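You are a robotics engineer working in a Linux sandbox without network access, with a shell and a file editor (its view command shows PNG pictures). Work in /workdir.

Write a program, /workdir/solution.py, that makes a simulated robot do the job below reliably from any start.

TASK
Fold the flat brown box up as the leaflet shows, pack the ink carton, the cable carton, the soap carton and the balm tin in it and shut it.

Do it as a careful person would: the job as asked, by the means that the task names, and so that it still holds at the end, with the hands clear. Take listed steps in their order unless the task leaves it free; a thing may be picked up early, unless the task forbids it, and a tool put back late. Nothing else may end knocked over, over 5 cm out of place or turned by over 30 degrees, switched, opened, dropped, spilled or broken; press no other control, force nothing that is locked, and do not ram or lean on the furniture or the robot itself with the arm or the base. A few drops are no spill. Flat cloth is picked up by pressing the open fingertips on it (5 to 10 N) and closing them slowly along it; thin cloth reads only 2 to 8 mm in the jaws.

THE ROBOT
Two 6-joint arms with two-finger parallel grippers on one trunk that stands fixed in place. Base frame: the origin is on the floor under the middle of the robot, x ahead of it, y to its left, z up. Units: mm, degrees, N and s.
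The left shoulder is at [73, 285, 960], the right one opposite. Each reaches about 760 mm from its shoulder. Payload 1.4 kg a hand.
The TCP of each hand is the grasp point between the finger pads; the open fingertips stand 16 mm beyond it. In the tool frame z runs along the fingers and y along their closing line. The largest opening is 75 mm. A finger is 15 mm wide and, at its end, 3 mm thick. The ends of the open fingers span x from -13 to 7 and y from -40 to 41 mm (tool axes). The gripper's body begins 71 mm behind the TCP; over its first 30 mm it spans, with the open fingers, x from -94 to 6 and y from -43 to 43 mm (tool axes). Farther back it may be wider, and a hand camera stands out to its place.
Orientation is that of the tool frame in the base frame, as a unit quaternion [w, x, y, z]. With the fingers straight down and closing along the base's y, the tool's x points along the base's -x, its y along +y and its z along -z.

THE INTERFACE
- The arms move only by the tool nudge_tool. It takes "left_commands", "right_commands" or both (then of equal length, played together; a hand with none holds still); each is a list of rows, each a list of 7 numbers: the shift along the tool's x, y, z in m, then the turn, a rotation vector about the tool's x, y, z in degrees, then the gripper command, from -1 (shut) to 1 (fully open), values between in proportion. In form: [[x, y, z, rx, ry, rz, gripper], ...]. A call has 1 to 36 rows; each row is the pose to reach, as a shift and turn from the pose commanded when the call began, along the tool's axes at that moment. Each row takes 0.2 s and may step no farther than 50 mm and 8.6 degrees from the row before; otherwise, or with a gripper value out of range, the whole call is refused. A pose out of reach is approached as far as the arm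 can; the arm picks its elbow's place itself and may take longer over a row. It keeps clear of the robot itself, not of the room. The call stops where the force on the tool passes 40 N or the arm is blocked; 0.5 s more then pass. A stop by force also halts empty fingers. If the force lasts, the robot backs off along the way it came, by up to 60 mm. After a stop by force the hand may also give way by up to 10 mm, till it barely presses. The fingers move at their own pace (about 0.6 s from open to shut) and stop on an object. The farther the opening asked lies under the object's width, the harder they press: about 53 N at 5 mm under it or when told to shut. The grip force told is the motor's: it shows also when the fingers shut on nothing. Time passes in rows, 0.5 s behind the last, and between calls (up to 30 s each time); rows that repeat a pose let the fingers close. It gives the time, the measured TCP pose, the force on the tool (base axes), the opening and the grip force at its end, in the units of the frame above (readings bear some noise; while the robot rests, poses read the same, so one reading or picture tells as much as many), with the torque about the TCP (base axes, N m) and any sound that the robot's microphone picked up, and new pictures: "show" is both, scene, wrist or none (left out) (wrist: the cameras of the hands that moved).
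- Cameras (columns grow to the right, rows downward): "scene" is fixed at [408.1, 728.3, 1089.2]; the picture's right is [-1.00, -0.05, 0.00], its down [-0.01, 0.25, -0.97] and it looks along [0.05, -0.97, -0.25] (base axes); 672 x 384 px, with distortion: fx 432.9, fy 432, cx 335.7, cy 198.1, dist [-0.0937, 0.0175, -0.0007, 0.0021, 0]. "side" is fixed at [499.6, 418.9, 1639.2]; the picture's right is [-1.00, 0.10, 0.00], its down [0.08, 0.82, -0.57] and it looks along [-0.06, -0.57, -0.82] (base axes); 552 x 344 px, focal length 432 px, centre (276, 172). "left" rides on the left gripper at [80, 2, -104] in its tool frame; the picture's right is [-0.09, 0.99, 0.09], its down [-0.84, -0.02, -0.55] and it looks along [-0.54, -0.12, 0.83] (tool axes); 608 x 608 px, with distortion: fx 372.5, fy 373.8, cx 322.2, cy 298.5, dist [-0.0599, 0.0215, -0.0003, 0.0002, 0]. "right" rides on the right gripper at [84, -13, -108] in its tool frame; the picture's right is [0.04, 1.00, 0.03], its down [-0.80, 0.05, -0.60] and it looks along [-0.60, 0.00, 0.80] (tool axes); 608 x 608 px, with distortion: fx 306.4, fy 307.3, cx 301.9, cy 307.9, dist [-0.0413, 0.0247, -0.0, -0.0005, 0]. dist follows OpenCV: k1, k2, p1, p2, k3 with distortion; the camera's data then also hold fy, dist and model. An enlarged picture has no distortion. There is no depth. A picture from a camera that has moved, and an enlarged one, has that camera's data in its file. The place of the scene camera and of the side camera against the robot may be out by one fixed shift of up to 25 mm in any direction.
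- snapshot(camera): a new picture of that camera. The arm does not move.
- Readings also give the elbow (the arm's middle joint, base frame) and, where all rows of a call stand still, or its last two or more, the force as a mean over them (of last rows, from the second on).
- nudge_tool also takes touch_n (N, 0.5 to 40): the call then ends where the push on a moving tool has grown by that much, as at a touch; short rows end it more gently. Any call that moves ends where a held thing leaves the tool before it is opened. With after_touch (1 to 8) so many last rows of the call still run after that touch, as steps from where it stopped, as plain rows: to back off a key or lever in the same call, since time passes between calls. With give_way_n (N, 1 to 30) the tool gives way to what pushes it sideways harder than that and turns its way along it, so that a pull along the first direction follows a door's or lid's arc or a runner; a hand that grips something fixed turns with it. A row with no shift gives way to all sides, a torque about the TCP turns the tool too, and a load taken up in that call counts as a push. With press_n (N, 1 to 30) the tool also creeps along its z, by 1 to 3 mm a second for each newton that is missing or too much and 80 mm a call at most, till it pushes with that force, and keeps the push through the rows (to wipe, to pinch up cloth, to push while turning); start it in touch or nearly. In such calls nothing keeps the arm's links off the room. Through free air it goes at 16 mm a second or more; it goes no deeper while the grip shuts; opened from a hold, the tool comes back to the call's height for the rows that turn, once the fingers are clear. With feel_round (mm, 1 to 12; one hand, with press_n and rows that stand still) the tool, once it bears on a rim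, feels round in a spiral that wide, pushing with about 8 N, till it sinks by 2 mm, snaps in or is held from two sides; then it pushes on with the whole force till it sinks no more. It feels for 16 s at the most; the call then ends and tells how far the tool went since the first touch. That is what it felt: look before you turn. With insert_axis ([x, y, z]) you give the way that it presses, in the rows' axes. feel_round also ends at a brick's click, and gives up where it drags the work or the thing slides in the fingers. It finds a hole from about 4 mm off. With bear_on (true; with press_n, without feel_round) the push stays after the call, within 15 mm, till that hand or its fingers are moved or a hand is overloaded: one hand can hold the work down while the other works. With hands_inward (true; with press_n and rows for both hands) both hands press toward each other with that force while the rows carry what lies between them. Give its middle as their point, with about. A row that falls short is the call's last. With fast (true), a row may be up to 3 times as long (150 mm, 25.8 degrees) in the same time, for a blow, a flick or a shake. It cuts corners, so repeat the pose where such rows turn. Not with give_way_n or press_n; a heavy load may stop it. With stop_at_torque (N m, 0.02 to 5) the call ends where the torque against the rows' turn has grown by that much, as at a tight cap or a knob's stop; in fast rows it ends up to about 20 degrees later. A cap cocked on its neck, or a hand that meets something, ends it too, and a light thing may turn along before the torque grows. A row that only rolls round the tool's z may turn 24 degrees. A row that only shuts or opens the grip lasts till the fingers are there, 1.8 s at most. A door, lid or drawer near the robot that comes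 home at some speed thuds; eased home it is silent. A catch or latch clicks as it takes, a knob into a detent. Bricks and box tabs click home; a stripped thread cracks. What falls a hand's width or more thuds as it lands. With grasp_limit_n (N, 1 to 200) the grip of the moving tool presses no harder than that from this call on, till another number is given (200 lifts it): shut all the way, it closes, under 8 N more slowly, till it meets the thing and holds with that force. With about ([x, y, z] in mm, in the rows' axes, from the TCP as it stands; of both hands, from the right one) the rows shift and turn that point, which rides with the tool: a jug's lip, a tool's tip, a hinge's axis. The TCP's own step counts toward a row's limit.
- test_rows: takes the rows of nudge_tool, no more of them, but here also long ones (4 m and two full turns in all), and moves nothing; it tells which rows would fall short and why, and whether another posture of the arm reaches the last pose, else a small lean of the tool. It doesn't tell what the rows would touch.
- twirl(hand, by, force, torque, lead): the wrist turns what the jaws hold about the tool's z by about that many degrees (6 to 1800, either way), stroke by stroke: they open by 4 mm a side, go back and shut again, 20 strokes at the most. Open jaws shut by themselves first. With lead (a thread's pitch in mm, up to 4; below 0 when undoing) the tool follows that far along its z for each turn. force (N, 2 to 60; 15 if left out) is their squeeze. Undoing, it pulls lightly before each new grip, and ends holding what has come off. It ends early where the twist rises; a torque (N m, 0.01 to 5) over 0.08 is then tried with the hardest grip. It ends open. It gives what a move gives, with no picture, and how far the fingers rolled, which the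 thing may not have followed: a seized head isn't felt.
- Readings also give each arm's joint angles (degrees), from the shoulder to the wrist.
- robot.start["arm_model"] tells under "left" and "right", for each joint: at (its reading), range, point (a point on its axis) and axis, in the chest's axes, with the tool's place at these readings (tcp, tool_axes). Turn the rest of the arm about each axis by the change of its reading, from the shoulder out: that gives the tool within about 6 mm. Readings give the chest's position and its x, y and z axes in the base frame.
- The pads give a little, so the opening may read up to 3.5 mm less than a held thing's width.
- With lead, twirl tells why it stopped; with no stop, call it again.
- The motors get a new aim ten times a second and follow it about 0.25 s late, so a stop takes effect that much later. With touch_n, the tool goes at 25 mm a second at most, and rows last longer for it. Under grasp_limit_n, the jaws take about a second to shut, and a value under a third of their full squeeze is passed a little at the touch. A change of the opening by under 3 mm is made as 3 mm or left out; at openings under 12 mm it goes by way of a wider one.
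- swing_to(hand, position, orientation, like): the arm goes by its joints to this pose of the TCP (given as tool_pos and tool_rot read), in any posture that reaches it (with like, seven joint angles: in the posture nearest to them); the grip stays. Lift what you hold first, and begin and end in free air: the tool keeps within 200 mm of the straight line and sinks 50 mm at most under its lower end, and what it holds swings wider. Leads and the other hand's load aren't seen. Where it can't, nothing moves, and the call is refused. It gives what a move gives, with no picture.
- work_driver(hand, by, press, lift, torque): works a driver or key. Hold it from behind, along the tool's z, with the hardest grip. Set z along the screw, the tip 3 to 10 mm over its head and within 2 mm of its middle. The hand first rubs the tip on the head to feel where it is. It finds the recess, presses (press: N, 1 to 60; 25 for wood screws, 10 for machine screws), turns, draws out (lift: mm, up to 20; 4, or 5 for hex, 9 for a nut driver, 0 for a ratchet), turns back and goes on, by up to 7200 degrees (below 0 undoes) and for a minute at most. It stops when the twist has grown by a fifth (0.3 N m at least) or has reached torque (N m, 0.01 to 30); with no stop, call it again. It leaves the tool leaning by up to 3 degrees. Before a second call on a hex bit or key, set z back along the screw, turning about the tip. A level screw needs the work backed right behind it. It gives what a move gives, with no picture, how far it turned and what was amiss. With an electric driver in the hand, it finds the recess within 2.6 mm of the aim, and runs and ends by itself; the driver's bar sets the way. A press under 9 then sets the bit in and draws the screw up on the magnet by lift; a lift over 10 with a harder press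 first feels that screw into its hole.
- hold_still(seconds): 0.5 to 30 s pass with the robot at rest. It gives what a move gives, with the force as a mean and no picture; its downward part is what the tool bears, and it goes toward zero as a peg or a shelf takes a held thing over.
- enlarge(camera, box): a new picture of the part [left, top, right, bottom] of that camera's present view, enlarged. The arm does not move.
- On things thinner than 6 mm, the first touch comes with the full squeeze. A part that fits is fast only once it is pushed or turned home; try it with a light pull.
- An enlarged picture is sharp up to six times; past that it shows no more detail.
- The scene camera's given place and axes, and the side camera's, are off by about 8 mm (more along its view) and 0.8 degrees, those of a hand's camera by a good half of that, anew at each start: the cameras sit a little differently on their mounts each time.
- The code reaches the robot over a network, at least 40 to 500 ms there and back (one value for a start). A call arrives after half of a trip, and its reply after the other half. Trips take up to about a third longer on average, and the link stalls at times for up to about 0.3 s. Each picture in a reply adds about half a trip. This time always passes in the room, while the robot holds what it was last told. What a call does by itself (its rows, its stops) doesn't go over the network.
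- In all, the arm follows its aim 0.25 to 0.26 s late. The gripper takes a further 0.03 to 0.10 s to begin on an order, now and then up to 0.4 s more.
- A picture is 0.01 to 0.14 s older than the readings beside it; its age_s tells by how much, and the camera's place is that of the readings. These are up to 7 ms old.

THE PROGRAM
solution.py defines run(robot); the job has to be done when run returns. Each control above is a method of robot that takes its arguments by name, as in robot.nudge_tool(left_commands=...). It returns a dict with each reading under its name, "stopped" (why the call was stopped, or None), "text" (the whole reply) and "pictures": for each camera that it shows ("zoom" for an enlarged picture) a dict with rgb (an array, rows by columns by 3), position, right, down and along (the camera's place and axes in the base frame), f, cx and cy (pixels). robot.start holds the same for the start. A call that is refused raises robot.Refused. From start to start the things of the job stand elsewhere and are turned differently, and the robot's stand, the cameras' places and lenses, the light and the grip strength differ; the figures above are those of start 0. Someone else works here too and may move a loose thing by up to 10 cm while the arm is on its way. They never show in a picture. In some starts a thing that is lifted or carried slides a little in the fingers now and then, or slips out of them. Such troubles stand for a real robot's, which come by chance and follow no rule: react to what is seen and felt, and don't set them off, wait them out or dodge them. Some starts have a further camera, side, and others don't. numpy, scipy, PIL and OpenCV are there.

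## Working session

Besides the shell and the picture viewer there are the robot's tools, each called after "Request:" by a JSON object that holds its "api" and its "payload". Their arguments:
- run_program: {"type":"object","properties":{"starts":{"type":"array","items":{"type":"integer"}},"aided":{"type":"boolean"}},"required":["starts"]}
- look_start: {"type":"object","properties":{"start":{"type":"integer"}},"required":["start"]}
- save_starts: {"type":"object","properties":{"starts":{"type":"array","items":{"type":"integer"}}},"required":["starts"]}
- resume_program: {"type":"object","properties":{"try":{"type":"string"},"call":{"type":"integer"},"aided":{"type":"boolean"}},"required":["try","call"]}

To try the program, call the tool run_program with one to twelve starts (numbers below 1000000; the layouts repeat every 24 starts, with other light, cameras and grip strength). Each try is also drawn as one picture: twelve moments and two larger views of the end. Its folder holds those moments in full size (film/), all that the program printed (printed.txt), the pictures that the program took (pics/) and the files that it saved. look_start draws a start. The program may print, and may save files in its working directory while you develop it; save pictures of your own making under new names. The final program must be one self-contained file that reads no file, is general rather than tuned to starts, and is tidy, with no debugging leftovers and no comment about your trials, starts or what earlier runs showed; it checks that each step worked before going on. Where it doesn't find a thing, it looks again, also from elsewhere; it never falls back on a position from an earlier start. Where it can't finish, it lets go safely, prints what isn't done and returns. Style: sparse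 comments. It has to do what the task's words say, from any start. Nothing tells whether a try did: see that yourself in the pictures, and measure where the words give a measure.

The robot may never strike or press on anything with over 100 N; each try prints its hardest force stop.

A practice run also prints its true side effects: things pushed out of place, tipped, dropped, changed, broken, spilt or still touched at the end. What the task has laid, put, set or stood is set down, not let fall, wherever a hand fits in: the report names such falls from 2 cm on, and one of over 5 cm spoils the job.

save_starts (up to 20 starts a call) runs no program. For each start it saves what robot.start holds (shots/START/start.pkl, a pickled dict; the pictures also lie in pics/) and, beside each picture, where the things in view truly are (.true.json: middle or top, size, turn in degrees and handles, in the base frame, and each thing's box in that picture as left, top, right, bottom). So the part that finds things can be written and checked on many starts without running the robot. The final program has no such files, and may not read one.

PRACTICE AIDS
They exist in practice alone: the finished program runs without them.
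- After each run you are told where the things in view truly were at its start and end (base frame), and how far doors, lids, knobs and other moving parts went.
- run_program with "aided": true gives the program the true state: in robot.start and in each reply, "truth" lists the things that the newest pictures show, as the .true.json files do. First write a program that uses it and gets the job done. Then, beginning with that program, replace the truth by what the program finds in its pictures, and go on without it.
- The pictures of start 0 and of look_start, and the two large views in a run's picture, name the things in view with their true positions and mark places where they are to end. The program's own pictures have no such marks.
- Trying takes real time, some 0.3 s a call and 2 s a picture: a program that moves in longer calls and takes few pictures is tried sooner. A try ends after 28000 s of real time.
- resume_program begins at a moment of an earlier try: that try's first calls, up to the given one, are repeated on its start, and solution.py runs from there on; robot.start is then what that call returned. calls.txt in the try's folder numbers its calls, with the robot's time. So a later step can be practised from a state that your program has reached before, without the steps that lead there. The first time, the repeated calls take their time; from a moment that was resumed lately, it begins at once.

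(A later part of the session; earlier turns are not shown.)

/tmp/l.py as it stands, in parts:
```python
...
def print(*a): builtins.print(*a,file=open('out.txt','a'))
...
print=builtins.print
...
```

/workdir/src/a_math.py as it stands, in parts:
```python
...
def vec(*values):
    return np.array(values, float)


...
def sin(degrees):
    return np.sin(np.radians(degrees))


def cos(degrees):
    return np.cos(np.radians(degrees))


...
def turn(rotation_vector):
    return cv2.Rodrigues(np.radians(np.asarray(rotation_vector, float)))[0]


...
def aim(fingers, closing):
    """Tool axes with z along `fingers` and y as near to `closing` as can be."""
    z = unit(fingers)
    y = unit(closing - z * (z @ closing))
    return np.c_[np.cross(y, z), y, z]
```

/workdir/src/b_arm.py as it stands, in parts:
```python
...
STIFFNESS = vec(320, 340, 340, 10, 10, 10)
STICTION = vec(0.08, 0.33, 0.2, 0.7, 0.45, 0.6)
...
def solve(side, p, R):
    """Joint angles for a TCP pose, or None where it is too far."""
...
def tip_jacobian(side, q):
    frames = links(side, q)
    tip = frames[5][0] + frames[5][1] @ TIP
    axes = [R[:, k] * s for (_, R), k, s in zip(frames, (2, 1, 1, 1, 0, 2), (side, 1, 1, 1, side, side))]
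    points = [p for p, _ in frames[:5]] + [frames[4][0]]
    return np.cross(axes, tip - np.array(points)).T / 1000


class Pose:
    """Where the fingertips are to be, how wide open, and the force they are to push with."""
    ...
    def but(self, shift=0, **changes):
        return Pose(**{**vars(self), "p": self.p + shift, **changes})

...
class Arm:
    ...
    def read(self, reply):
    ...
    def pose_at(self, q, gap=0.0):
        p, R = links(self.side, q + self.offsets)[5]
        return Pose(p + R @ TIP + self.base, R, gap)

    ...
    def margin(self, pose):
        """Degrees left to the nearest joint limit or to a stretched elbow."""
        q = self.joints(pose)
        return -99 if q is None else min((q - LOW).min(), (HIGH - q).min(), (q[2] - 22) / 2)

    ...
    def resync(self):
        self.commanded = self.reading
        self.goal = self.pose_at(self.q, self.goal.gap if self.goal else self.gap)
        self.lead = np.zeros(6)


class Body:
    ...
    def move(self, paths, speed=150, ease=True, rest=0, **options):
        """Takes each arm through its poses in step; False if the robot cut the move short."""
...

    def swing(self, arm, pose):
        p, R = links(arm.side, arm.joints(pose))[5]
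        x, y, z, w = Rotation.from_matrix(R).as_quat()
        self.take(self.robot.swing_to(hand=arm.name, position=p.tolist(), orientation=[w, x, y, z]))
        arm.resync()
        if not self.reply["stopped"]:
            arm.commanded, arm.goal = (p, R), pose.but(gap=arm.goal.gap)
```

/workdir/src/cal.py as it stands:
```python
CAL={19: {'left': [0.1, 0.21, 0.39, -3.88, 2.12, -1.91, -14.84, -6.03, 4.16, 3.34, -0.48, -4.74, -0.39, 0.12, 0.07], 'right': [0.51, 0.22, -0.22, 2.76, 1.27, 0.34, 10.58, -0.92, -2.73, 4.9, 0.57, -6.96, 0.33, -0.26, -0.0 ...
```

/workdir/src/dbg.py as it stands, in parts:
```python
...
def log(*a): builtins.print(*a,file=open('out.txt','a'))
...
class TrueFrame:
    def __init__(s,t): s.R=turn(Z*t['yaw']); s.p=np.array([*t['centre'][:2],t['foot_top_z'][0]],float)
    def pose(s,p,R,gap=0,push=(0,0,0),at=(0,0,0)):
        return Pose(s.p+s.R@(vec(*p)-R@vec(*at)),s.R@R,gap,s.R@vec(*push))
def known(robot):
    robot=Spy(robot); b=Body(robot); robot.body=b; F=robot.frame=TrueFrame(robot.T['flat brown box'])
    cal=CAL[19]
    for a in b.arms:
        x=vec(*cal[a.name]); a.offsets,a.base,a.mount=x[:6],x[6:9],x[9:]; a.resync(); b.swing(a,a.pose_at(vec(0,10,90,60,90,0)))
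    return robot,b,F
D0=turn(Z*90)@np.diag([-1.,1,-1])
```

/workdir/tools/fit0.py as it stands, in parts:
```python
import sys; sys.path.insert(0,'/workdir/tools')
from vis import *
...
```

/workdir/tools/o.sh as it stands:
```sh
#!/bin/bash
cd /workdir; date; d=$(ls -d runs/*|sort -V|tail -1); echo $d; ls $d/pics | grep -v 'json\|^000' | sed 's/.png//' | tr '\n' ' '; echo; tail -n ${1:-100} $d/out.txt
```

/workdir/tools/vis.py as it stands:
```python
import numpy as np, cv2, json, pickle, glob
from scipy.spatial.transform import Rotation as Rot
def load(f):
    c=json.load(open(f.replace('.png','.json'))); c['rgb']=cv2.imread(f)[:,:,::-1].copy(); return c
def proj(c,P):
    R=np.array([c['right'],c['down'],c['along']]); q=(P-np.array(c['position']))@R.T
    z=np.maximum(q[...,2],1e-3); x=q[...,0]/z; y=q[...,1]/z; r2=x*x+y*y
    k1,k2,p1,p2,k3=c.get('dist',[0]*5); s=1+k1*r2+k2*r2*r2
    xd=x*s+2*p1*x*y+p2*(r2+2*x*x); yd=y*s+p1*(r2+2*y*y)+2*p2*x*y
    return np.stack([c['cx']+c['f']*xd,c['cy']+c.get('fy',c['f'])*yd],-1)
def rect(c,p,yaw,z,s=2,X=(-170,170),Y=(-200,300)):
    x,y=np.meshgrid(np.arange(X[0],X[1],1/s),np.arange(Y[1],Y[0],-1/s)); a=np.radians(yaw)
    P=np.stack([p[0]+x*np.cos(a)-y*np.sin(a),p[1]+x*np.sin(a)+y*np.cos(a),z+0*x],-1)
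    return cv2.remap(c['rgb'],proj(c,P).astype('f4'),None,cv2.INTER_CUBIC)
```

```bash
cd /workdir && cat >> src/dbg.py <<'E'
def load(a,F):
    e=solve(a.side,*a.commanded)-a.q; J=tip_jacobian(a.side,a.q); w=1/STICTION
    f=np.linalg.lstsq(np.degrees(J.T/STIFFNESS[:,None])*w[:,None],(e-a.lead)*w,rcond=None)[0]; log('   load',F.R.T@f,e)
E
cat > src/e8.py <<'E'
def run(robot):
    robot,b,F=known(robot); a=b.left; l=b.right; s=-1
    def fr():
        robot.frame=TrueFrame(robot.T['flat brown box']); robot.frame.p[2]=F.p[2]; return robot.frame
    grip,press=12,16
    for k in range(3):
        F=fr(); P=turn(Y*s*5)@D0; at=(0,s*29,0)
        b.move({a:[F.pose((s*92,20,70),P,58,at=at),F.pose((s*92,20,10),P,58,at=at)]})
        b.move({a:[F.pose((s*92,20,3),P,58,at=at),F.pose((s*92,20,3),P,58,(0,0,-press),at=at)]},20)
        a.goal.gap=0; b.move({a:a.goal},300,grasp_limit_n=grip)
        for t in (10,20,30,40):
            p=F.pose((s*94,20,3),turn(Y*s*(4-t))@D0,0,(0,0,-press),at=(0,s*27,0))
            if a.margin(p)>1 and a.gap>42: b.move({a:p},15)
        b.move({a:a.goal.but(gap=75,push=(0,0,0))}); b.move({a:a.goal.but(Z*30)})
        if robot.T['left side']['now']>10: break
    P=turn(Y*s*40)@D0; F=fr()
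    b.move({a:[F.pose((s*165,20,70),P),F.pose((s*155,20,3),P)]},100,grasp_limit_n=200)
    PL=turn(-Y*s*30)@D0
    b.move({l:[F.pose((s*20,20,60),PL),F.pose((s*20,20,15),PL)]}); b.move({l:[F.pose((s*20,20,4),PL),F.pose((s*20,20,4),PL,push=(0,0,-15))]},30)
    for x,z in ((125,15),(115,25),(108,35),(100,35),(90,35),(80,35),(70,30),(55,25)):
        b.move({a:[F.pose((s*135,20,4),P),F.pose((s*x,20,z),P,0,(-2*s,0,0))]},40); load(a,F); b.move({a:F.pose((s*145,20,4),P)},60)
    for k in range(2):
        robot.hold_still(seconds=10); b.move({a:a.goal},show='both')
E
cat src/a_math.py src/b_arm.py src/cal.py src/dbg.py src/e8.py > solution.py
```

```text
(no output)
```

Request:
{"api": "resume_program", "payload": {"try": "013_start19", "call": 9, "aided": true}}

```text
start 19: the program ran to its end; ended at 119 s after 34 calls; force stops 0; side effects: flat box is still touched; picture: runs/016_start19/film.png
truly, at the start (base frame, mm): flat brown box middle [431.0, 29.0, 742.0], turned -87.0 degrees; ink carton middle [458.0, 304.0, 750.0], turned -101.0 degrees; flat brown box inside top [433.0, 30.0, 744.0], turned -87.0 degrees; cable carton middle [485.0, -168.0, 749.0], turned -94.0 degrees; soap carton middle [331.0, 285.0, 750.0], turned -9.0 degrees; balm tin middle [356.0, -170.0, 750.0], turned -111.0 degrees; flat brown box right front ear middle [345.0, -96.0, 742.0], turned to -0.0 degrees (shut 90.0, open 0.0); flat brown box left front ear middle [333.0, 146.0, 742.0], turned to -0.0 degrees (shut 90.0, open 0.0); flat brown box inner wall middle [283.0, 22.0, 742.0], turned to -0.0 degrees (shut 90.0, open 0.0); flat brown box wall top middle [311.0, 24.0, 742.0], turned to -0.0 degrees (shut 90.0, open 0.0); flat brown box front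 wall middle [339.0, 25.0, 742.0], turned to -0.0 degrees (shut 90.0, open 0.0); flat brown box left side middle [425.0, 151.0, 742.0], turned to 0.0 degrees (shut 90.0, open 0.0); flat brown box right side middle [437.0, -92.0, 742.0], turned to 0.0 degrees (shut 90.0, open 0.0); flat brown box left back ear middle [516.0, 155.0, 742.0], turned to 0.0 degrees (shut 90.0, open 0.0); flat brown box right back ear middle [528.0, -87.0, 742.0], turned to 0.0 degrees (shut 90.0, open 0.0); flat brown box back wall middle [523.0, 34.0, 742.0], turned to -0.0 degrees (shut 90.0, open 0.0)
truly, at the end (base frame, mm): flat brown box middle [349.0, 21.0, 742.0], turned -89.0 degrees; ink carton middle [458.0, 304.0, 750.0], turned -101.0 degrees; flat brown box inside top [351.0, 21.0, 744.0], turned -89.0 degrees; cable carton middle [485.0, -168.0, 749.0], turned -94.0 degrees; soap carton middle [331.0, 285.0, 750.0], turned -9.0 degrees; balm tin middle [356.0, -170.0, 750.0], turned -111.0 degrees; flat brown box left side middle [347.0, 126.0, 766.0], turned to 71.5 degrees (shut 90.0, open 0.0); flat brown box back wall middle [441.0, 23.0, 743.0], turned to 0.0 degrees (shut 90.0, open 0.0); flat brown box left back ear middle [438.0, 128.0, 766.0], turned to -0.9 degrees (shut 90.0, open 0.0); flat brown box front wall middle [258.0, 19.0, 743.0], turned to 0.0 degrees (shut 90.0, open 0.0); flat brown box left front ear middle [255.0, 124.0, 766.0], turned to -0.9 degrees (shut 90.0, open 0.0); flat brown box right side middle [352.0, -100.0, 743.0], turned to 0.0 degrees (shut 90.0, open 0.0); flat brown box wall top middle [229.0, 19.0, 743.0], turned to -0.0 degrees (shut 90.0, open 0.0); flat brown box right back ear middle [443.0, -98.0, 743.0], turned to 0.1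 degrees (shut 90.0, open 0.0); flat brown box lid middle [528.0, 25.0, 743.0], turned to -0.0 degrees (shut 90.0, open 0.0); flat brown box inner wall middle [201.0, 18.0, 743.0], turned to -0.0 degrees (shut 90.0, open 0.0)
truly, parts that move: flat brown box right front ear turns from 90 (shut) to 0 (open) degrees: -0 at the start, -0 to -0 on the way, 0 at the end; flat brown box left front ear turns from 90 (shut) to 0 (open) degrees: -0 at the start, -4.2 to -0 on the way, -0.9 at the end; flat brown box inner wall turns from 90 (shut) to 0 (open) degrees: -0 at the start, -0 to -0 on the way, -0 at the end; flat brown box wall top turns from 90 (shut) to 0 (open) degrees: -0 at the start, -0 to -0 on the way, -0 at the end; flat brown box front wall turns from 90 (shut) to 0 (open) degrees: -0 at the start, -0 to -0 on the way, 0 at the end; flat brown box left side turns from 90 (shut) to 0 (open) degrees: 0 at the start, 0 to 136.9 on the way, 71.5 at the end; flat brown box right side turns from 90 (shut) to 0 (open) degrees: 0 at the start, 0 to 0 on the way, 0 at the end; flat brown box left back ear turns from 90 (shut) to 0 (open) degrees: 0 at the start, -4.2 to 0.1 on the way, -0.9 at the end
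```

```bash
cd /workdir && tools/o.sh | cut -c1-150
```

```text
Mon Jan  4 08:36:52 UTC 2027
runs/016_start19
058_left 058_scene 061_left 061_scene 
1 19 known/swing l [-273.1   84.   244.7] d [ 0.2 -0.1 -0.4] F [-1 -6 -3] g 0.0 | 349 26 743 -88 0 
2 20 known/swing r [325.7  70.3 232.9] d [241.2  71.4 173.2] F [-1  0 -2] g 0.0 | 349 26 743 -88 0 
3 23  l [-122.5   19.5    6.9] d [-1.6 -0.5 -0.6] F [-2  0  3] g 58.1 | 349 26 743 -88 0 
4 26  l [-124.3   20.    -0. ] d [-3.4  0.  -0.5] F [ 1 -2 26] g 57.6 | 349 26 743 -88 0 
5 32  l [-127.3   19.6   -0.8] d [-6.4 -0.4 -1.3] F [-2 -4 24] g 43.1 | 349 30 742 -88 0 
6 34  l [-125.5   20.     4.6] d [-4.7 -0.  -1.3] F [-7 -4 17] g 43.1 | 349 29 742 -88 0 SL10
7 36  l [-123.1   19.9    9.1] d [-3.1 -0.1 -1.3] F [-7 -4 19] g 42.9 | 349 29 742 -88 0 SL19
8 38  l [-119.8   19.6   13.4] d [-1.5 -0.4 -1.4] F [-9 -7 19] g 42.9 | 348 29 742 -89 0 SL29
9 40  l [-116.4   19.6   16.6] d [-0.5 -0.4 -2.2] F [-10  -7  20] g 42.9 | 348 29 742 -89 0 SL39
10 42  l [-127.5   19.8   27.8] d [-11.7  -0.2   8.9] F [-5 -3  6] g 73.3 | 348 28 742 -89 0 SL15
11 44  l [-118.2   23.    50.2] d [-2.4  3.   1.3] F [ 4  6 -3] g 73.7 | 349 27 743 -89 0 SL15
12 48  l [-155.2   19.2    1.2] d [-0.2 -0.8 -1.8] F [-1  0  4] g 0.0 | 349 27 743 -89 0 SL15
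13 52  r [-18.4  19.7  15.4] d [ 1.6 -0.3  0.4] F [0 0 4] g 0.0 | 349 27 743 -89 0 SL15
14 55  r [-14.8  16.9  -0.6] d [ 5.2 -3.1 -4.6] F [ 0  0 16] g 0.0 | 349 27 742 -89 0 SL15
15 57  l [-134.9   19.     9.3] d [-9.9 -1.  -5.7] F [-11   0  -2] g 0.0 | 349 24 742 -89 0 SL22
   load [ 8.7 -0.8 -4.1] [ 0.6 -0.3  0.1 -0.9 -4.1  2.1]
16 58  l [-145.    19.     3.6] d [-0.  -1.  -0.4] F [ 1 -5  3] g 0.0 | 349 24 742 -89 0 SL17
17 61  l [-124.1   19.1   20.8] d [-9.1 -0.9 -4.2] F [-11   4  -2] g 0.0 | 349 23 742 -89 0 SL41
   load [ 7.4 -0.3 -2.6] [ 0.5 -0.1  0.1 -0.9 -4.   1.5]
18 63  l [-145.4   18.3    4.1] d [-0.4 -1.7  0.1] F [ 2 -4  3] g 0.0 | 349 23 742 -89 0 SL18
19 65  l [-113.4   18.    31.9] d [-5.4 -2.  -3.1] F [-5  3 -4] g 0.0 | 349 23 742 -89 0 SL59
   load [3.  0.3 1.2] [ 0.3  0.  -0.5  0.3 -3.   0.9]
20 67  l [-145.7   18.9    4. ] d [-0.7 -1.1  0. ] F [ 2 -4  3] g 0.0 | 349 23 742 -89 0 SL27
21 70  l [-106.2   21.3   29.9] d [-6.2  1.3 -5.1] F [-4  6 -6] g 0.0 | 349 23 742 -89 0 SL66
   load [ 4.7 -0.7 -0.6] [ 0.4 -0.3 -0.3  0.2 -2.7  1.5]
22 72  l [-145.4   18.9    3.3] d [-0.4 -1.1 -0.7] F [ 3 -4  4] g 0.0 | 349 23 742 -89 0 SL31
23 75  l [-96.4  21.4  29.1] d [-6.4  1.4 -5.9] F [-5  0 -7] g 0.0 | 349 23 742 -89 0 SL83
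   load [ 4.  -0.2  0.6] [ 0.3 -0.6  0.1 -1.2 -2.9  1.7]
24 77  l [-144.8   19.2    4.4] d [ 0.2 -0.8  0.4] F [ 1 -3  2] g 0.0 | 349 23 742 -89 0 SL40
25 80  l [-85.8  23.1  31.2] d [-5.8  3.1 -3.8] F [-6  0 -3] g 0.0 | 349 23 742 -89 0 SL102
   load [ 5.2 -0.5 -1.1] [ 0.4 -0.5  0.2 -1.7 -2.7  1.5]
26 83  l [-145.5   18.8    3.7] d [-0.5 -1.2 -0.3] F [1 1 0] g 0.0 | 349 23 742 -89 0 SL51
27 86  l [-74.9  21.7  26.5] d [-4.9  1.7 -3.5] F [-5  0 -5] g 0.0 | 349 23 742 -89 0 SL124
   load [ 3.7 -0.2  0.2] [ 0.3 -0.4 -0.  -1.6 -2.4  1.5]
28 89  l [-145.7   18.9    4.2] d [-0.7 -1.1  0.2] F [ 2 -1  2] g 0.0 | 349 23 742 -89 0 SL63
29 92  l [-74.9  18.8  14.1] d [-19.9  -1.2 -10.9] F [-17   1  -1] g 0.0 | 349 21 742 -89 0 eBL-4 eFL-4 SL137
   load [13.5 -1.2 -6. ] [ 0.9 -0.2 -0.3 -3.9 -6.   3.5]
30 95  l [-145.1   19.4    3.6] d [-0.1 -0.6 -0.4] F [ 1 -5  3] g 0.0 | 349 21 742 -89 0 SL72
32 107  l [-145.2   19.1    3.6] d [-0.2 -0.9 -0.4] F [ 2 -5  2] g 0.0 | 349 21 742 -89 0 SL72
34 119  l [-145.2   19.1    3.6] d [-0.2 -0.9 -0.4] F [ 2 -6  3] g 0.0 | 349 21 742 -89 0 SL72
```

```bash
cd /workdir
python - <<'E'
s=open('/workdir/src/dbg.py').read()
s=s.replace("def known(robot):","def known(robot,home=True):").replace("a.resync(); b.swing(a,a.pose_at(vec(0,10,90,60,90,0)))","a.resync(); home and b.swing(a,a.pose_at(vec(0,10,90,60,90,0)))")
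open('/workdir/src/dbg.py','w').write(s)
E
cat > src/e8.py <<'E'
def run(robot):
    robot,b,F=known(robot,False); a=b.left; l=b.right; s=-1; F.p[2]=741
    P=turn(Y*s*25)@D0
    def arc(t,r=35,f=4): return F.pose((s*(96.5+r*cos(t)+3*sin(t)),20,1.5+r*sin(t)-3*cos(t)),P,0,(-s*f*sin(t),0,f*cos(t)))
    for top,f in ((140,5),(155,8),(175,10),(175,22)):
        b.move({a:[arc(40,f=0)]+[arc(t) for t in range(60,top,15)]+[arc(top,f=f)]},50,show='both'); load(a,F); b.move({a:[arc(t,f=0) for t in range(top-10,30,-20)]},60)
    robot.hold_still(seconds=20); b.move({a:a.goal},show='both')
E
cat src/a_math.py src/b_arm.py src/cal.py src/dbg.py src/e8.py > solution.py; tail -6 runs/016_start19/calls.txt; python -c "
import pickle;print([t for t in __import__('json').load(open('shots/19/pics/000_side.true.json'))][:1])"
```

```text
38 92.8 s nudge_tool
39 95.5 s nudge_tool
40 106.4 s hold_still
41 107.3 s nudge_tool
42 118.2 s hold_still
43 119.2 s nudge_tool
['time_s']
```

Request:
{"api": "resume_program", "payload": {"try": "016_start19", "call": 39, "aided": true}}

```text
start 19: the program ran to its end; ended at 144 s after 10 calls; force stops 0; side effects: flat box is still touched; picture: runs/017_start19/film.png
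truly, at the start (base frame, mm): flat brown box middle [431.0, 29.0, 742.0], turned -87.0 degrees; ink carton middle [458.0, 304.0, 750.0], turned -101.0 degrees; flat brown box inside top [433.0, 30.0, 744.0], turned -87.0 degrees; cable carton middle [485.0, -168.0, 749.0], turned -94.0 degrees; soap carton middle [331.0, 285.0, 750.0], turned -9.0 degrees; balm tin middle [356.0, -170.0, 750.0], turned -111.0 degrees; flat brown box right front ear middle [345.0, -96.0, 742.0], turned to -0.0 degrees (shut 90.0, open 0.0); flat brown box left front ear middle [333.0, 146.0, 742.0], turned to -0.0 degrees (shut 90.0, open 0.0); flat brown box inner wall middle [283.0, 22.0, 742.0], turned to -0.0 degrees (shut 90.0, open 0.0); flat brown box wall top middle [311.0, 24.0, 742.0], turned to -0.0 degrees (shut 90.0, open 0.0); flat brown box front wall middle [339.0, 25.0, 742.0], turned to -0.0 degrees (shut 90.0, open 0.0); flat brown box left side middle [425.0, 151.0, 742.0], turned to 0.0 degrees (shut 90.0, open 0.0); flat brown box right side middle [437.0, -92.0, 742.0], turned to 0.0 degrees (shut 90.0, open 0.0); flat brown box left back ear middle [516.0, 155.0, 742.0], turned to 0.0 degrees (shut 90.0, open 0.0); flat brown box right back ear middle [528.0, -87.0, 742.0], turned to 0.0 degrees (shut 90.0, open 0.0); flat brown box back wall middle [523.0, 34.0, 742.0], turned to -0.0 degrees (shut 90.0, open 0.0)
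truly, at the end (base frame, mm): flat brown box middle [349.0, 21.0, 742.0], turned -89.0 degrees; ink carton middle [458.0, 304.0, 750.0], turned -101.0 degrees; flat brown box inside top [351.0, 21.0, 744.0], turned -89.0 degrees; cable carton middle [485.0, -168.0, 749.0], turned -94.0 degrees; soap carton middle [331.0, 285.0, 750.0], turned -9.0 degrees; balm tin middle [356.0, -170.0, 750.0], turned -111.0 degrees; flat brown box left side middle [347.0, 116.0, 768.0], turned to 93.4 degrees (shut 90.0, open 0.0); flat brown box left back ear middle [432.0, 136.0, 768.0], turned to -38.8 degrees (shut 90.0, open 0.0); flat brown box back wall middle [441.0, 23.0, 743.0], turned to 0.0 degrees (shut 90.0, open 0.0); flat brown box left front ear middle [262.0, 134.0, 769.0], turned to -41.4 degrees (shut 90.0, open 0.0); flat brown box front wall middle [258.0, 19.0, 743.0], turned to 0.0 degrees (shut 90.0, open 0.0); flat brown box right side middle [352.0, -100.0, 743.0], turned to 0.0 degrees (shut 90.0, open 0.0); flat brown box wall top middle [229.0, 19.0, 743.0], turned to -0.0 degrees (shut 90.0, open 0.0); flat brown box right back ear middle [443.0, -98.0, 743.0], turned to 0.1 degrees (shut 90.0, open 0.0); flat brown box lid middle [528.0, 25.0, 743.0], turned to -0.0 degrees (shut 90.0, open 0.0); flat brown box left lid wing middle [528.0, 136.0, 743.0], turned to 0.0 degrees (shut 90.0, open 0.0)
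truly, parts that move: flat brown box right front ear turns from 90 (shut) to 0 (open) degrees: -0 at the start, -0 to -0 on the way, 0 at the end; flat brown box left front ear turns from 90 (shut) to 0 (open) degrees: -0 at the start, -77.9 to -0 on the way, -41.4 at the end; flat brown box inner wall turns from 90 (shut) to 0 (open) degrees: -0 at the start, -0 to -0 on the way, -0 at the end; flat brown box wall top turns from 90 (shut) to 0 (open) degrees: -0 at the start, -0 to -0 on the way, -0 at the end; flat brown box front wall turns from 90 (shut) to 0 (open) degrees: -0 at the start, -0 to -0 on the way, 0 at the end; flat brown box left side turns from 90 (shut) to 0 (open) degrees: 0 at the start, 0 to 160.8 on the way, 93.4 at the end; flat brown box right side turns from 90 (shut) to 0 (open) degrees: 0 at the start, 0 to 0 on the way, 0 at the end; flat brown box left back ear turns from 90 (shut) to 0 (open) degrees: 0 at the start, -71.2 to 0.1 on the way, -38.8 at the end
```

```bash
cd /workdir && tools/o.sh | cut -c1-150
```

```text
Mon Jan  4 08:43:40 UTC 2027
runs/017_start19
058_left 058_scene 060_left 060_scene 062_left 062_scene 064_left 064_scene 068_left 068_scene 
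1 98  l [-66.9  18.6  29.7] d [ 4.7 -1.4  3.4] F [-5 -7  6] g 0.0 | 349 21 742 -89 0 eBL-2 eFL-2 SL136
   load [ 2.5  0.1 -5.7] [ 0.2  0.6 -0.1 -2.4  1.8  1. ]
2 101  l [-120.3   17.7   25.7] d [ 1.  -2.3 -0.6] F [ 0 -1  4] g 0.0 | 349 21 742 -89 0 eBL-1 eFL-1 SL75
3 104  l [-63.4  19.2  24. ] d [ 2.6 -0.8  5. ] F [-6  0 13] g 0.0 | 349 21 742 -89 0 eBL-21 eFL-21 SL145
   load [  5.7  -1.1 -13.8] [ 0.5  1.1 -0.3 -2.9  3.5  0.8]
4 107  l [-122.4   17.7   24.8] d [ 1.  -2.3  0.7] F [0 0 3] g 0.0 | 349 21 742 -89 0 eBL-9 eFL-9 SL81
5 110  l [-58.5  18.9  13.9] d [ 3.4 -1.1  6.4] F [-4  0 19] g 0.0 | 349 21 742 -89 0 eBL-71 eFL-74 SL160
   load [  3.4  -0.9 -17.1] [ 0.3  1.3  0.2 -2.6  7.2 -0.3]
6 113  l [-121.4   18.3   23. ] d [ 1.9 -1.7 -1.2] F [1 0 2] g 0.0 | 349 21 742 -89 0 eBL-35 eFL-36 SL88
7 117  l [-60.7  19.2  10.2] d [ 1.2 -0.8  2.6] F [-6 -1 29] g 0.0 | 349 21 742 -89 0 eBL-71 eFL-78 SL161
   load [  1.9   0.  -22.7] [ 0.2  1.9 -0.  -3.2 11.6 -1.4]
8 121  l [-122.1   17.9   23.7] d [ 1.3 -2.1 -0.5] F [ 1 -1  2] g 0.0 | 349 21 742 -89 0 eBL-39 eFL-41 SL93
10 143  l [-121.7   18.6   23.8] d [ 1.7 -1.4 -0.3] F [1 0 3] g 0.0 | 349 21 742 -89 0 eBL-39 eFL-41 SL93
```

```bash
cd /workdir && cat > tools/top.py <<'E'
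import sys; sys.path.insert(0,'/workdir/tools')
from vis import *
ims=[]
for i in range(20):
    c=load(f'/workdir/shots/{i}/pics/000_side.png'); T={}
    for f in glob.glob(f'/workdir/shots/{i}/pics/*.true.json'):
        j=json.load(open(f)); T.update({t['name']:t for k,v in j.items() if isinstance(v,list) for t in v})
    z=T['flat brown box']['foot_top_z'][0]; s=2.5
    y,x=np.meshgrid(np.arange(520,-460,-s),np.arange(900,100,-s)); im=cv2.remap(c['rgb'],proj(c,np.stack([x,y,z+0*x],-1)).astype('f4'),None,cv2.INTER_CUBIC)[:,:,::-1].copy()
    im=cv2.convertScaleAbs(im,alpha=1.3); px=lambda x,y:(int((520-y)/s),int((900-x)/s))
    for x in range(200,900,100):
        for y in range(-400,501,100): cv2.circle(im,px(x,y),2 if (x,y)==(400,0) else 1,(0,0,255) if y==0 else (0,255,255),-1)
    for y in(300,-300): cv2.circle(im,px(60,y),int(465/s),(255,200,0),1)
    cv2.putText(im,str(i),(4,16),0,.6,(0,255,0),2); ims.append(im)
cv2.imwrite('/tmp/m.png',np.vstack([np.hstack(ims[i:i+5]) for i in range(0,20,5)]))
E
python tools/top.py
```

```text
(no output)
```

View /tmp/m.png

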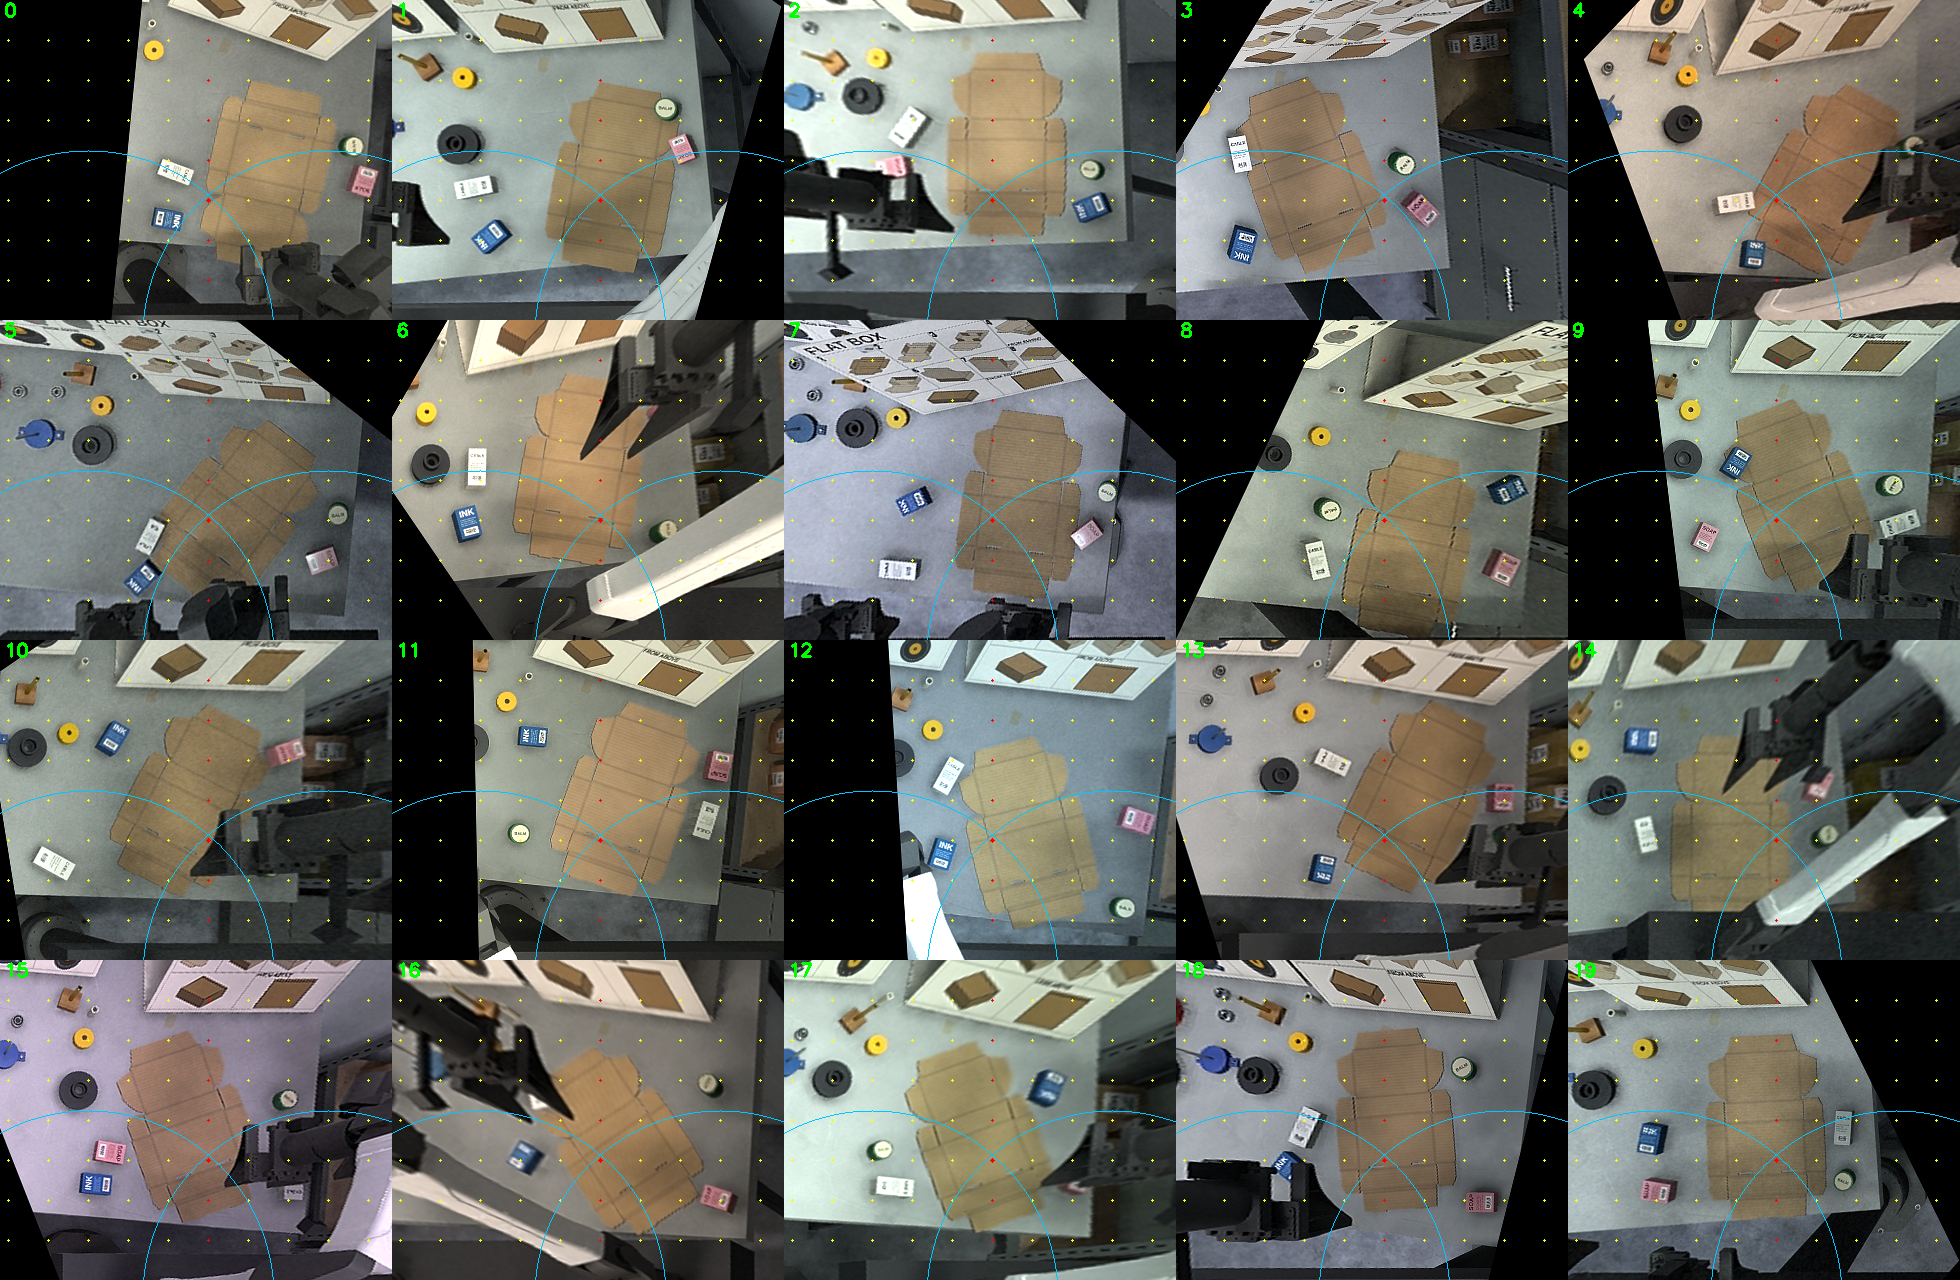

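```bash
cd /workdir
cat > src/c_fold.py <<'E'
# ---------------------------------------------------------------- folding

ACROSS = aim(-Z, -X)


def lengthwise(side):
    """Fingers down and closing from front to back, the camera on the arm's own side."""
    return turn(Z * 90 * side) @ ACROSS


class Folder:
    def __init__(self, body, box):
        self.body, self.box, self.move = body, box, body.move

    def other(self, arm):
        return self.body.arms[arm.side < 0]

    def at(self, p, R, gap=0.0, push=(0, 0, 0), point=(0, 0, 0)):
        """The pose that brings `point` (tool axes, from between the fingertips) to p in the box's frame."""
        return Pose(self.box.p + self.box.R @ (vec(*p) - R @ point), self.box.R @ R, gap, self.box.R @ push)

    def hop(self, goals, height=75, **options):
        """Up, over and down to each goal."""
        paths = {}
        for arm, goal in goals.items():
            over = [pose.but(Z * max(0, self.box.p[2] + height - pose.p[2]), push=(0, 0, 0)) for pose in (arm.goal, goal)]
            paths[arm] = over + [goal]
        return self.move(paths, **options)

    def pin(self, arm, x, y):
        R = turn(Y * 15 * arm.side) @ ACROSS
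        self.hop({arm: self.at((x, y, 12), R)})
        self.move({arm: [self.at((x, y, 3), R), self.at((x, y, 3), R, push=(0, 0, -14))]}, 40)

    def aside(self, arm):
        return self.at((190 * arm.side, 0, 90), turn(Y * 15 * arm.side) @ ACROSS)

    def prise(self, arm):
        """Pinches a flat side wall between crease and edge and rolls it up a little."""
        s, y = arm.side, -20
        R = turn(Y * 5 * s) @ ACROSS
        over, on = (self.at((92 * s, y, z), R, 60, point=(0, 30 * s, 0)) for z in (12, 3))
        self.hop({arm: over, self.other(arm): self.aside(self.other(arm)).but(self.box.R @ X * -60 * s)})
        self.move({arm: [on, on.but(push=-16 * Z)]}, 40)
        self.body.grip(arm, 12)
        self.move({arm: [self.at((94 * s, y, 3), turn(Y * (4 - a) * s) @ ACROSS, 0, -16 * Z, (0, 27 * s, 0))
                         for a in (10, 20, 30, 40)]}, 30)
        self.move({arm: arm.goal.but(gap=70, push=(0, 0, 0))})

    def fold_side(self, arm, top=148):
        s = arm.side

        def against(a, r, lean, force):
            p = (s * (96.5 + r * cos(a) + 3 * sin(a)), 0, 1.5 + r * sin(a) - 3 * cos(a))
            return self.at(p, turn(Y * lean * s) @ ACROSS, 0, force * vec(-s * sin(a), 0, cos(a)))

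        R = turn(Y * 42 * s) @ ACROSS
        self.hop({arm: self.at((157 * s, 0, 12), R)})
        self.pin(self.other(arm), -20 * s, 0)
        path = [self.at((152 * s, 0, 4), R), self.at((141 * s, 0, 4), R), against(30, 42, 42, 3), against(50, 40, 36, 4)]
        path += [against(a, 38, 28, 4) for a in (70, 90, 110, 130)] + [against(top, 38, 28, 10)]
        self.move({arm: path}, 70)
        self.move({arm: [against(120, 42, 28, 0), against(95, 48, 28, 0), against(80, 65, 28, 0)]})

    def fold_ear(self, arm, end, top=155):
        s = arm.side
        R = turn(Y * 10 * s) @ turn(X * 10) @ ACROSS

        def against(a, force):
            out, ahead = vec(-s * sin(a), end * cos(a), 0), vec(-s * cos(a), -end * sin(a), 0)
            flank = vec(16, 144, 0) * ahead
            touch = vec(0, 4, 0) + flank / np.sqrt(flank @ ahead)
            return self.at(vec(98 * s, 63.3 * end, 36) + 38 * out - 1.5 * ahead - touch, R, 0, force * ahead)

        self.hop({arm: against(-55, 0)})
        self.move({arm: [against(a, 1.5 * (a > 0)) for a in np.linspace(-25, top, 8)]}, 100)
        self.move({arm: [against(110, 0), against(80, 0).but(Z * 25)]})


E
python - <<'E'
s=open('/workdir/src/b_arm.py').read()
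s=s.replace("    def swing(self","""    def grip(self, arm, force):
        arm.goal = arm.goal.but(gap=0.0)
        self.move({arm: arm.goal}, grasp_limit_n=force)
        return arm.gap

    def swing(self""")
open('/workdir/src/b_arm.py','w').write(s)
E
cat >> src/dbg.py <<'E'
def begin(robot,home=False):
    robot,b,F=known(robot,home); F.p[2]=741; f=Folder(b,F)
    def fr():
        G=TrueFrame(robot.T['flat brown box']); F.R=G.R; F.p[:2]=G.p[:2]
    return robot,b,F,f,fr
E
cat > tools/b.sh <<'E'
#!/bin/bash
cd /workdir; cat src/a_math.py src/b_arm.py src/c_fold.py src/cal.py src/dbg.py - > solution.py
E
chmod +x tools/b.sh; tools/b.sh <<'E'
def run(robot):
    robot,b,F,f,fr=begin(robot,True); l,r=b.arms
    PL=turn(-Y*10)@D0; PR=turn(Y*10)@D0
    robot.quiet=True
    for n,to in (('balm tin',(330,-270)),('cable carton',(450,-260))):
        p=vec(*robot.T[n]['centre']); p[2]=robot.T[n]['foot_top_z'][1]; R=aim(-Z,Y); q=vec(*to,p[2])
        f.hop({r:Pose(p+10*Z,R)}); b.move({r:[Pose(p,R,0,-3*Z)]},30); b.move({r:[Pose(q,R,0,-3*Z)]},80)
    two=lambda y,z,f=0:{l:F.pose((-80-y*.5,y,z),PL,0,(0,0,-f)),r:F.pose((80-y*.5,y,z),PR,0,(0,0,-f))}
    f.hop(two(0,10)); b.move(two(0,3,4),30); b.move(two(-72,3,4),60); b.move(two(-65,3),30)
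    robot.quiet=False; fr()
    for a,top in ((l,148),(r,158)):
        fr(); f.prise(a); fr(); f.fold_side(a,top)
    fr(); f.fold_ear(r,-1); f.fold_ear(r,1,175)
    f.hop({l:f.aside(l)}); fr(); f.pin(r,30,0); f.fold_ear(l,-1); f.fold_ear(l,1,175)
    f.hop({l:f.aside(l),r:f.aside(r)},show='both'); robot.snapshot(camera='side')
E
python -c "
import json;j=json.load(open('/workdir/shots/19/pics/000_side.true.json'))
for k,v in j.items():
  if isinstance(v,list):
    for t in v:
      if t['name'] in('flat brown box','flat brown box inside','balm tin'): print(t)"
```

```text
{'name': 'flat brown box', 'centre': [431.0, 29.0, 742.0], 'size': [193.0, 133.0, 3.0], 'yaw': -87.0, 'tilt': 0, 'foot_top_z': [741.0, 744.0], 'box': [233, 160, 327, 246]}
{'name': 'flat brown box inside', 'top': [433.0, 30.0, 744.0], 'size': [166.0, 96.0], 'yaw': -87.0}
{'name': 'balm tin', 'centre': [356.0, -170.0, 750.0], 'size': [49.0, 49.0, 18.0], 'yaw': -111.0, 'tilt': 0, 'foot_top_z': [741.0, 759.0], 'box': [186, 243, 213, 270]}
```

Request:
{"api": "run_program", "payload": {"starts": [19], "aided": true}}

```text
start 19: the program crashed; ended at 43 s after 17 calls; force stops 0; side effects: lost cable on the floor; flat box left side is still touched; lost cable was dropped, not set down; cable carton was let fall 72 cm into its place; picture: runs/018_start19/film.png
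truly, at the start (base frame, mm): flat brown box middle [431.0, 29.0, 742.0], turned -87.0 degrees; ink carton middle [458.0, 304.0, 750.0], turned -101.0 degrees; flat brown box inside top [433.0, 30.0, 744.0], turned -87.0 degrees; cable carton middle [485.0, -168.0, 749.0], turned -94.0 degrees; soap carton middle [331.0, 285.0, 750.0], turned -9.0 degrees; balm tin middle [356.0, -170.0, 750.0], turned -111.0 degrees; flat brown box right front ear middle [345.0, -96.0, 742.0], turned to -0.0 degrees (shut 90.0, open 0.0); flat brown box left front ear middle [333.0, 146.0, 742.0], turned to -0.0 degrees (shut 90.0, open 0.0); flat brown box inner wall middle [283.0, 22.0, 742.0], turned to -0.0 degrees (shut 90.0, open 0.0); flat brown box wall top middle [311.0, 24.0, 742.0], turned to -0.0 degrees (shut 90.0, open 0.0); flat brown box front wall middle [339.0, 25.0, 742.0], turned to -0.0 degrees (shut 90.0, open 0.0); flat brown box left side middle [425.0, 151.0, 742.0], turned to 0.0 degrees (shut 90.0, open 0.0); flat brown box right side middle [437.0, -92.0, 742.0], turned to 0.0 degrees (shut 90.0, open 0.0); flat brown box left back ear middle [516.0, 155.0, 742.0], turned to 0.0 degrees (shut 90.0, open 0.0); flat brown box right back ear middle [528.0, -87.0, 742.0], turned to 0.0 degrees (shut 90.0, open 0.0); flat brown box back wall middle [523.0, 34.0, 742.0], turned to -0.0 degrees (shut 90.0, open 0.0)
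truly, at the end (base frame, mm): flat brown box middle [386.0, -3.0, 743.0], turned -86.0 degrees; ink carton middle [458.0, 304.0, 750.0], turned -101.0 degrees; flat brown box inside top [388.0, -3.0, 744.0], turned -86.0 degrees; cable carton middle [442.0, -313.0, 9.0], turned 154.0 degrees; soap carton middle [331.0, 285.0, 750.0], turned -9.0 degrees; balm tin middle [347.0, -193.0, 750.0], turned -111.0 degrees; flat brown box left side middle [378.0, 118.0, 742.0], turned to -0.0 degrees (shut 90.0, open 0.0); flat brown box left front ear middle [286.0, 112.0, 743.0], turned to 0.4 degrees (shut 90.0, open 0.0); flat brown box left back ear middle [469.0, 124.0, 743.0], turned to 0.0 degrees (shut 90.0, open 0.0); flat brown box front wall middle [295.0, -9.0, 743.0], turned to 0.0 degrees (shut 90.0, open 0.0); flat brown box wall top middle [266.0, -11.0, 743.0], turned to -0.0 degrees (shut 90.0, open 0.0); flat brown box back wall middle [478.0, 3.0, 743.0], turned to 0.0 degrees (shut 90.0, open 0.0); flat brown box right side middle [395.0, -124.0, 743.0], turned to 0.0 degrees (shut 90.0, open 0.0); flat brown box inner wall middle [239.0, -13.0, 743.0], turned to -0.0 degrees (shut 90.0, open 0.0); flat brown box right back ear middle [486.0, -118.0, 743.0], turned to 0.0 degrees (shut 90.0, open 0.0); flat brown box right front ear middle [302.0, -130.0, 743.0], turned to 0.0 degrees (shut 90.0, open 0.0)
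truly, parts that move: flat brown box right front ear turns from 90 (shut) to 0 (open) degrees: -0 at the start, -0 to -0 on the way, 0 at the end; flat brown box left front ear turns from 90 (shut) to 0 (open) degrees: -0 at the start, -0 to 0.4 on the way, 0.4 at the end; flat brown box inner wall turns from 90 (shut) to 0 (open) degrees: -0 at the start, -0 to -0 on the way, -0 at the end; flat brown box wall top turns from 90 (shut) to 0 (open) degrees: -0 at the start, -0 to -0 on the way, -0 at the end; flat brown box front wall turns from 90 (shut) to 0 (open) degrees: -0 at the start, -0 to -0 on the way, 0 at the end; flat brown box left side turns from 90 (shut) to 0 (open) degrees: 0 at the start, 0 to 0 on the way, -0 at the end; flat brown box right side turns from 90 (shut) to 0 (open) degrees: 0 at the start, 0 to 0 on the way, 0 at the end; flat brown box left back ear turns from 90 (shut) to 0 (open) degrees: 0 at the start, 0 to 0 on the way, 0 at the end
Traceback (most recent call last):
  File "solution.py", line 398, in run
    fr(); f.prise(a); fr(); f.fold_side(a,top)
                            ~~~~~~~~~~~^^^^^^^
  File "solution.py", line 315, in fold_side
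    self.hop({arm: self.at((157 * s, 0, 12), R)})
    ~~~~~~~~^^^^^^^^^^^^^^^^^^^^^^^^^^^^^^^^^^^^^
  File "solution.py", line 285, in hop
    return self.move(paths, **options)
           ~~~~~~~~~^^^^^^^^^^^^^^^^^^
  File "solution.py", line 215, in move
    raise Failed(f"the {arm.name} hand cannot reach {np.round(min(rows[arm], key=arm.margin).p)}")
<run_path>.Failed: the left hand cannot reach [354. 113. 816.]
```

```bash
cd /workdir && tools/o.sh | cut -c1-210
```

```text
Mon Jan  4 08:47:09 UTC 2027
runs/018_start19

1 1 known/swing l [-270.8    3.3  243.6] d [-67.8  97.9  48.8] F [-1 -5 -2] g 75.0 | 431 29 742 -87 0 
2 2 known/swing r [327.8 -29.3 232.2] d [241.8 134.6  38.4] F [ 1  0 -3] g 75.0 | 431 29 742 -87 0 
   > heard: thud
13 29 prise/hop l [-121.5  -20.4    9. ] d [ 0.3 -0.4 -0.4] F [1 0 3] g 60.1 r [249.5  -0.9  89.8] d [-0.5 -0.9 -0.2] F [ 0 -7  0] g 0.0 | 384 -1 743 -85 0 
14 31 prise l [-123.6  -20.4    0.3] d [-1.7 -0.4 -0.1] F [ 2 -3 25] g 59.6 | 384 -1 743 -85 0 
15 37 prise/grip l [-127.9  -20.7   -0.9] d [-6.1 -0.7 -1.3] F [ 0  1 24] g 42.2 | 383 2 743 -85 0 
16 40 prise l [-99.8 -13.6   2.6] d [ 16.1   6.4 -16.2] F [-2 -2 10] g 0.0 | 387 -2 743 -86 0 
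17 43 prise l [-126.9  -17.5   26.4] d [-11.1   2.5   7.5] F [4 9 6] g 68.4 | 386 -3 743 -86 0 
```

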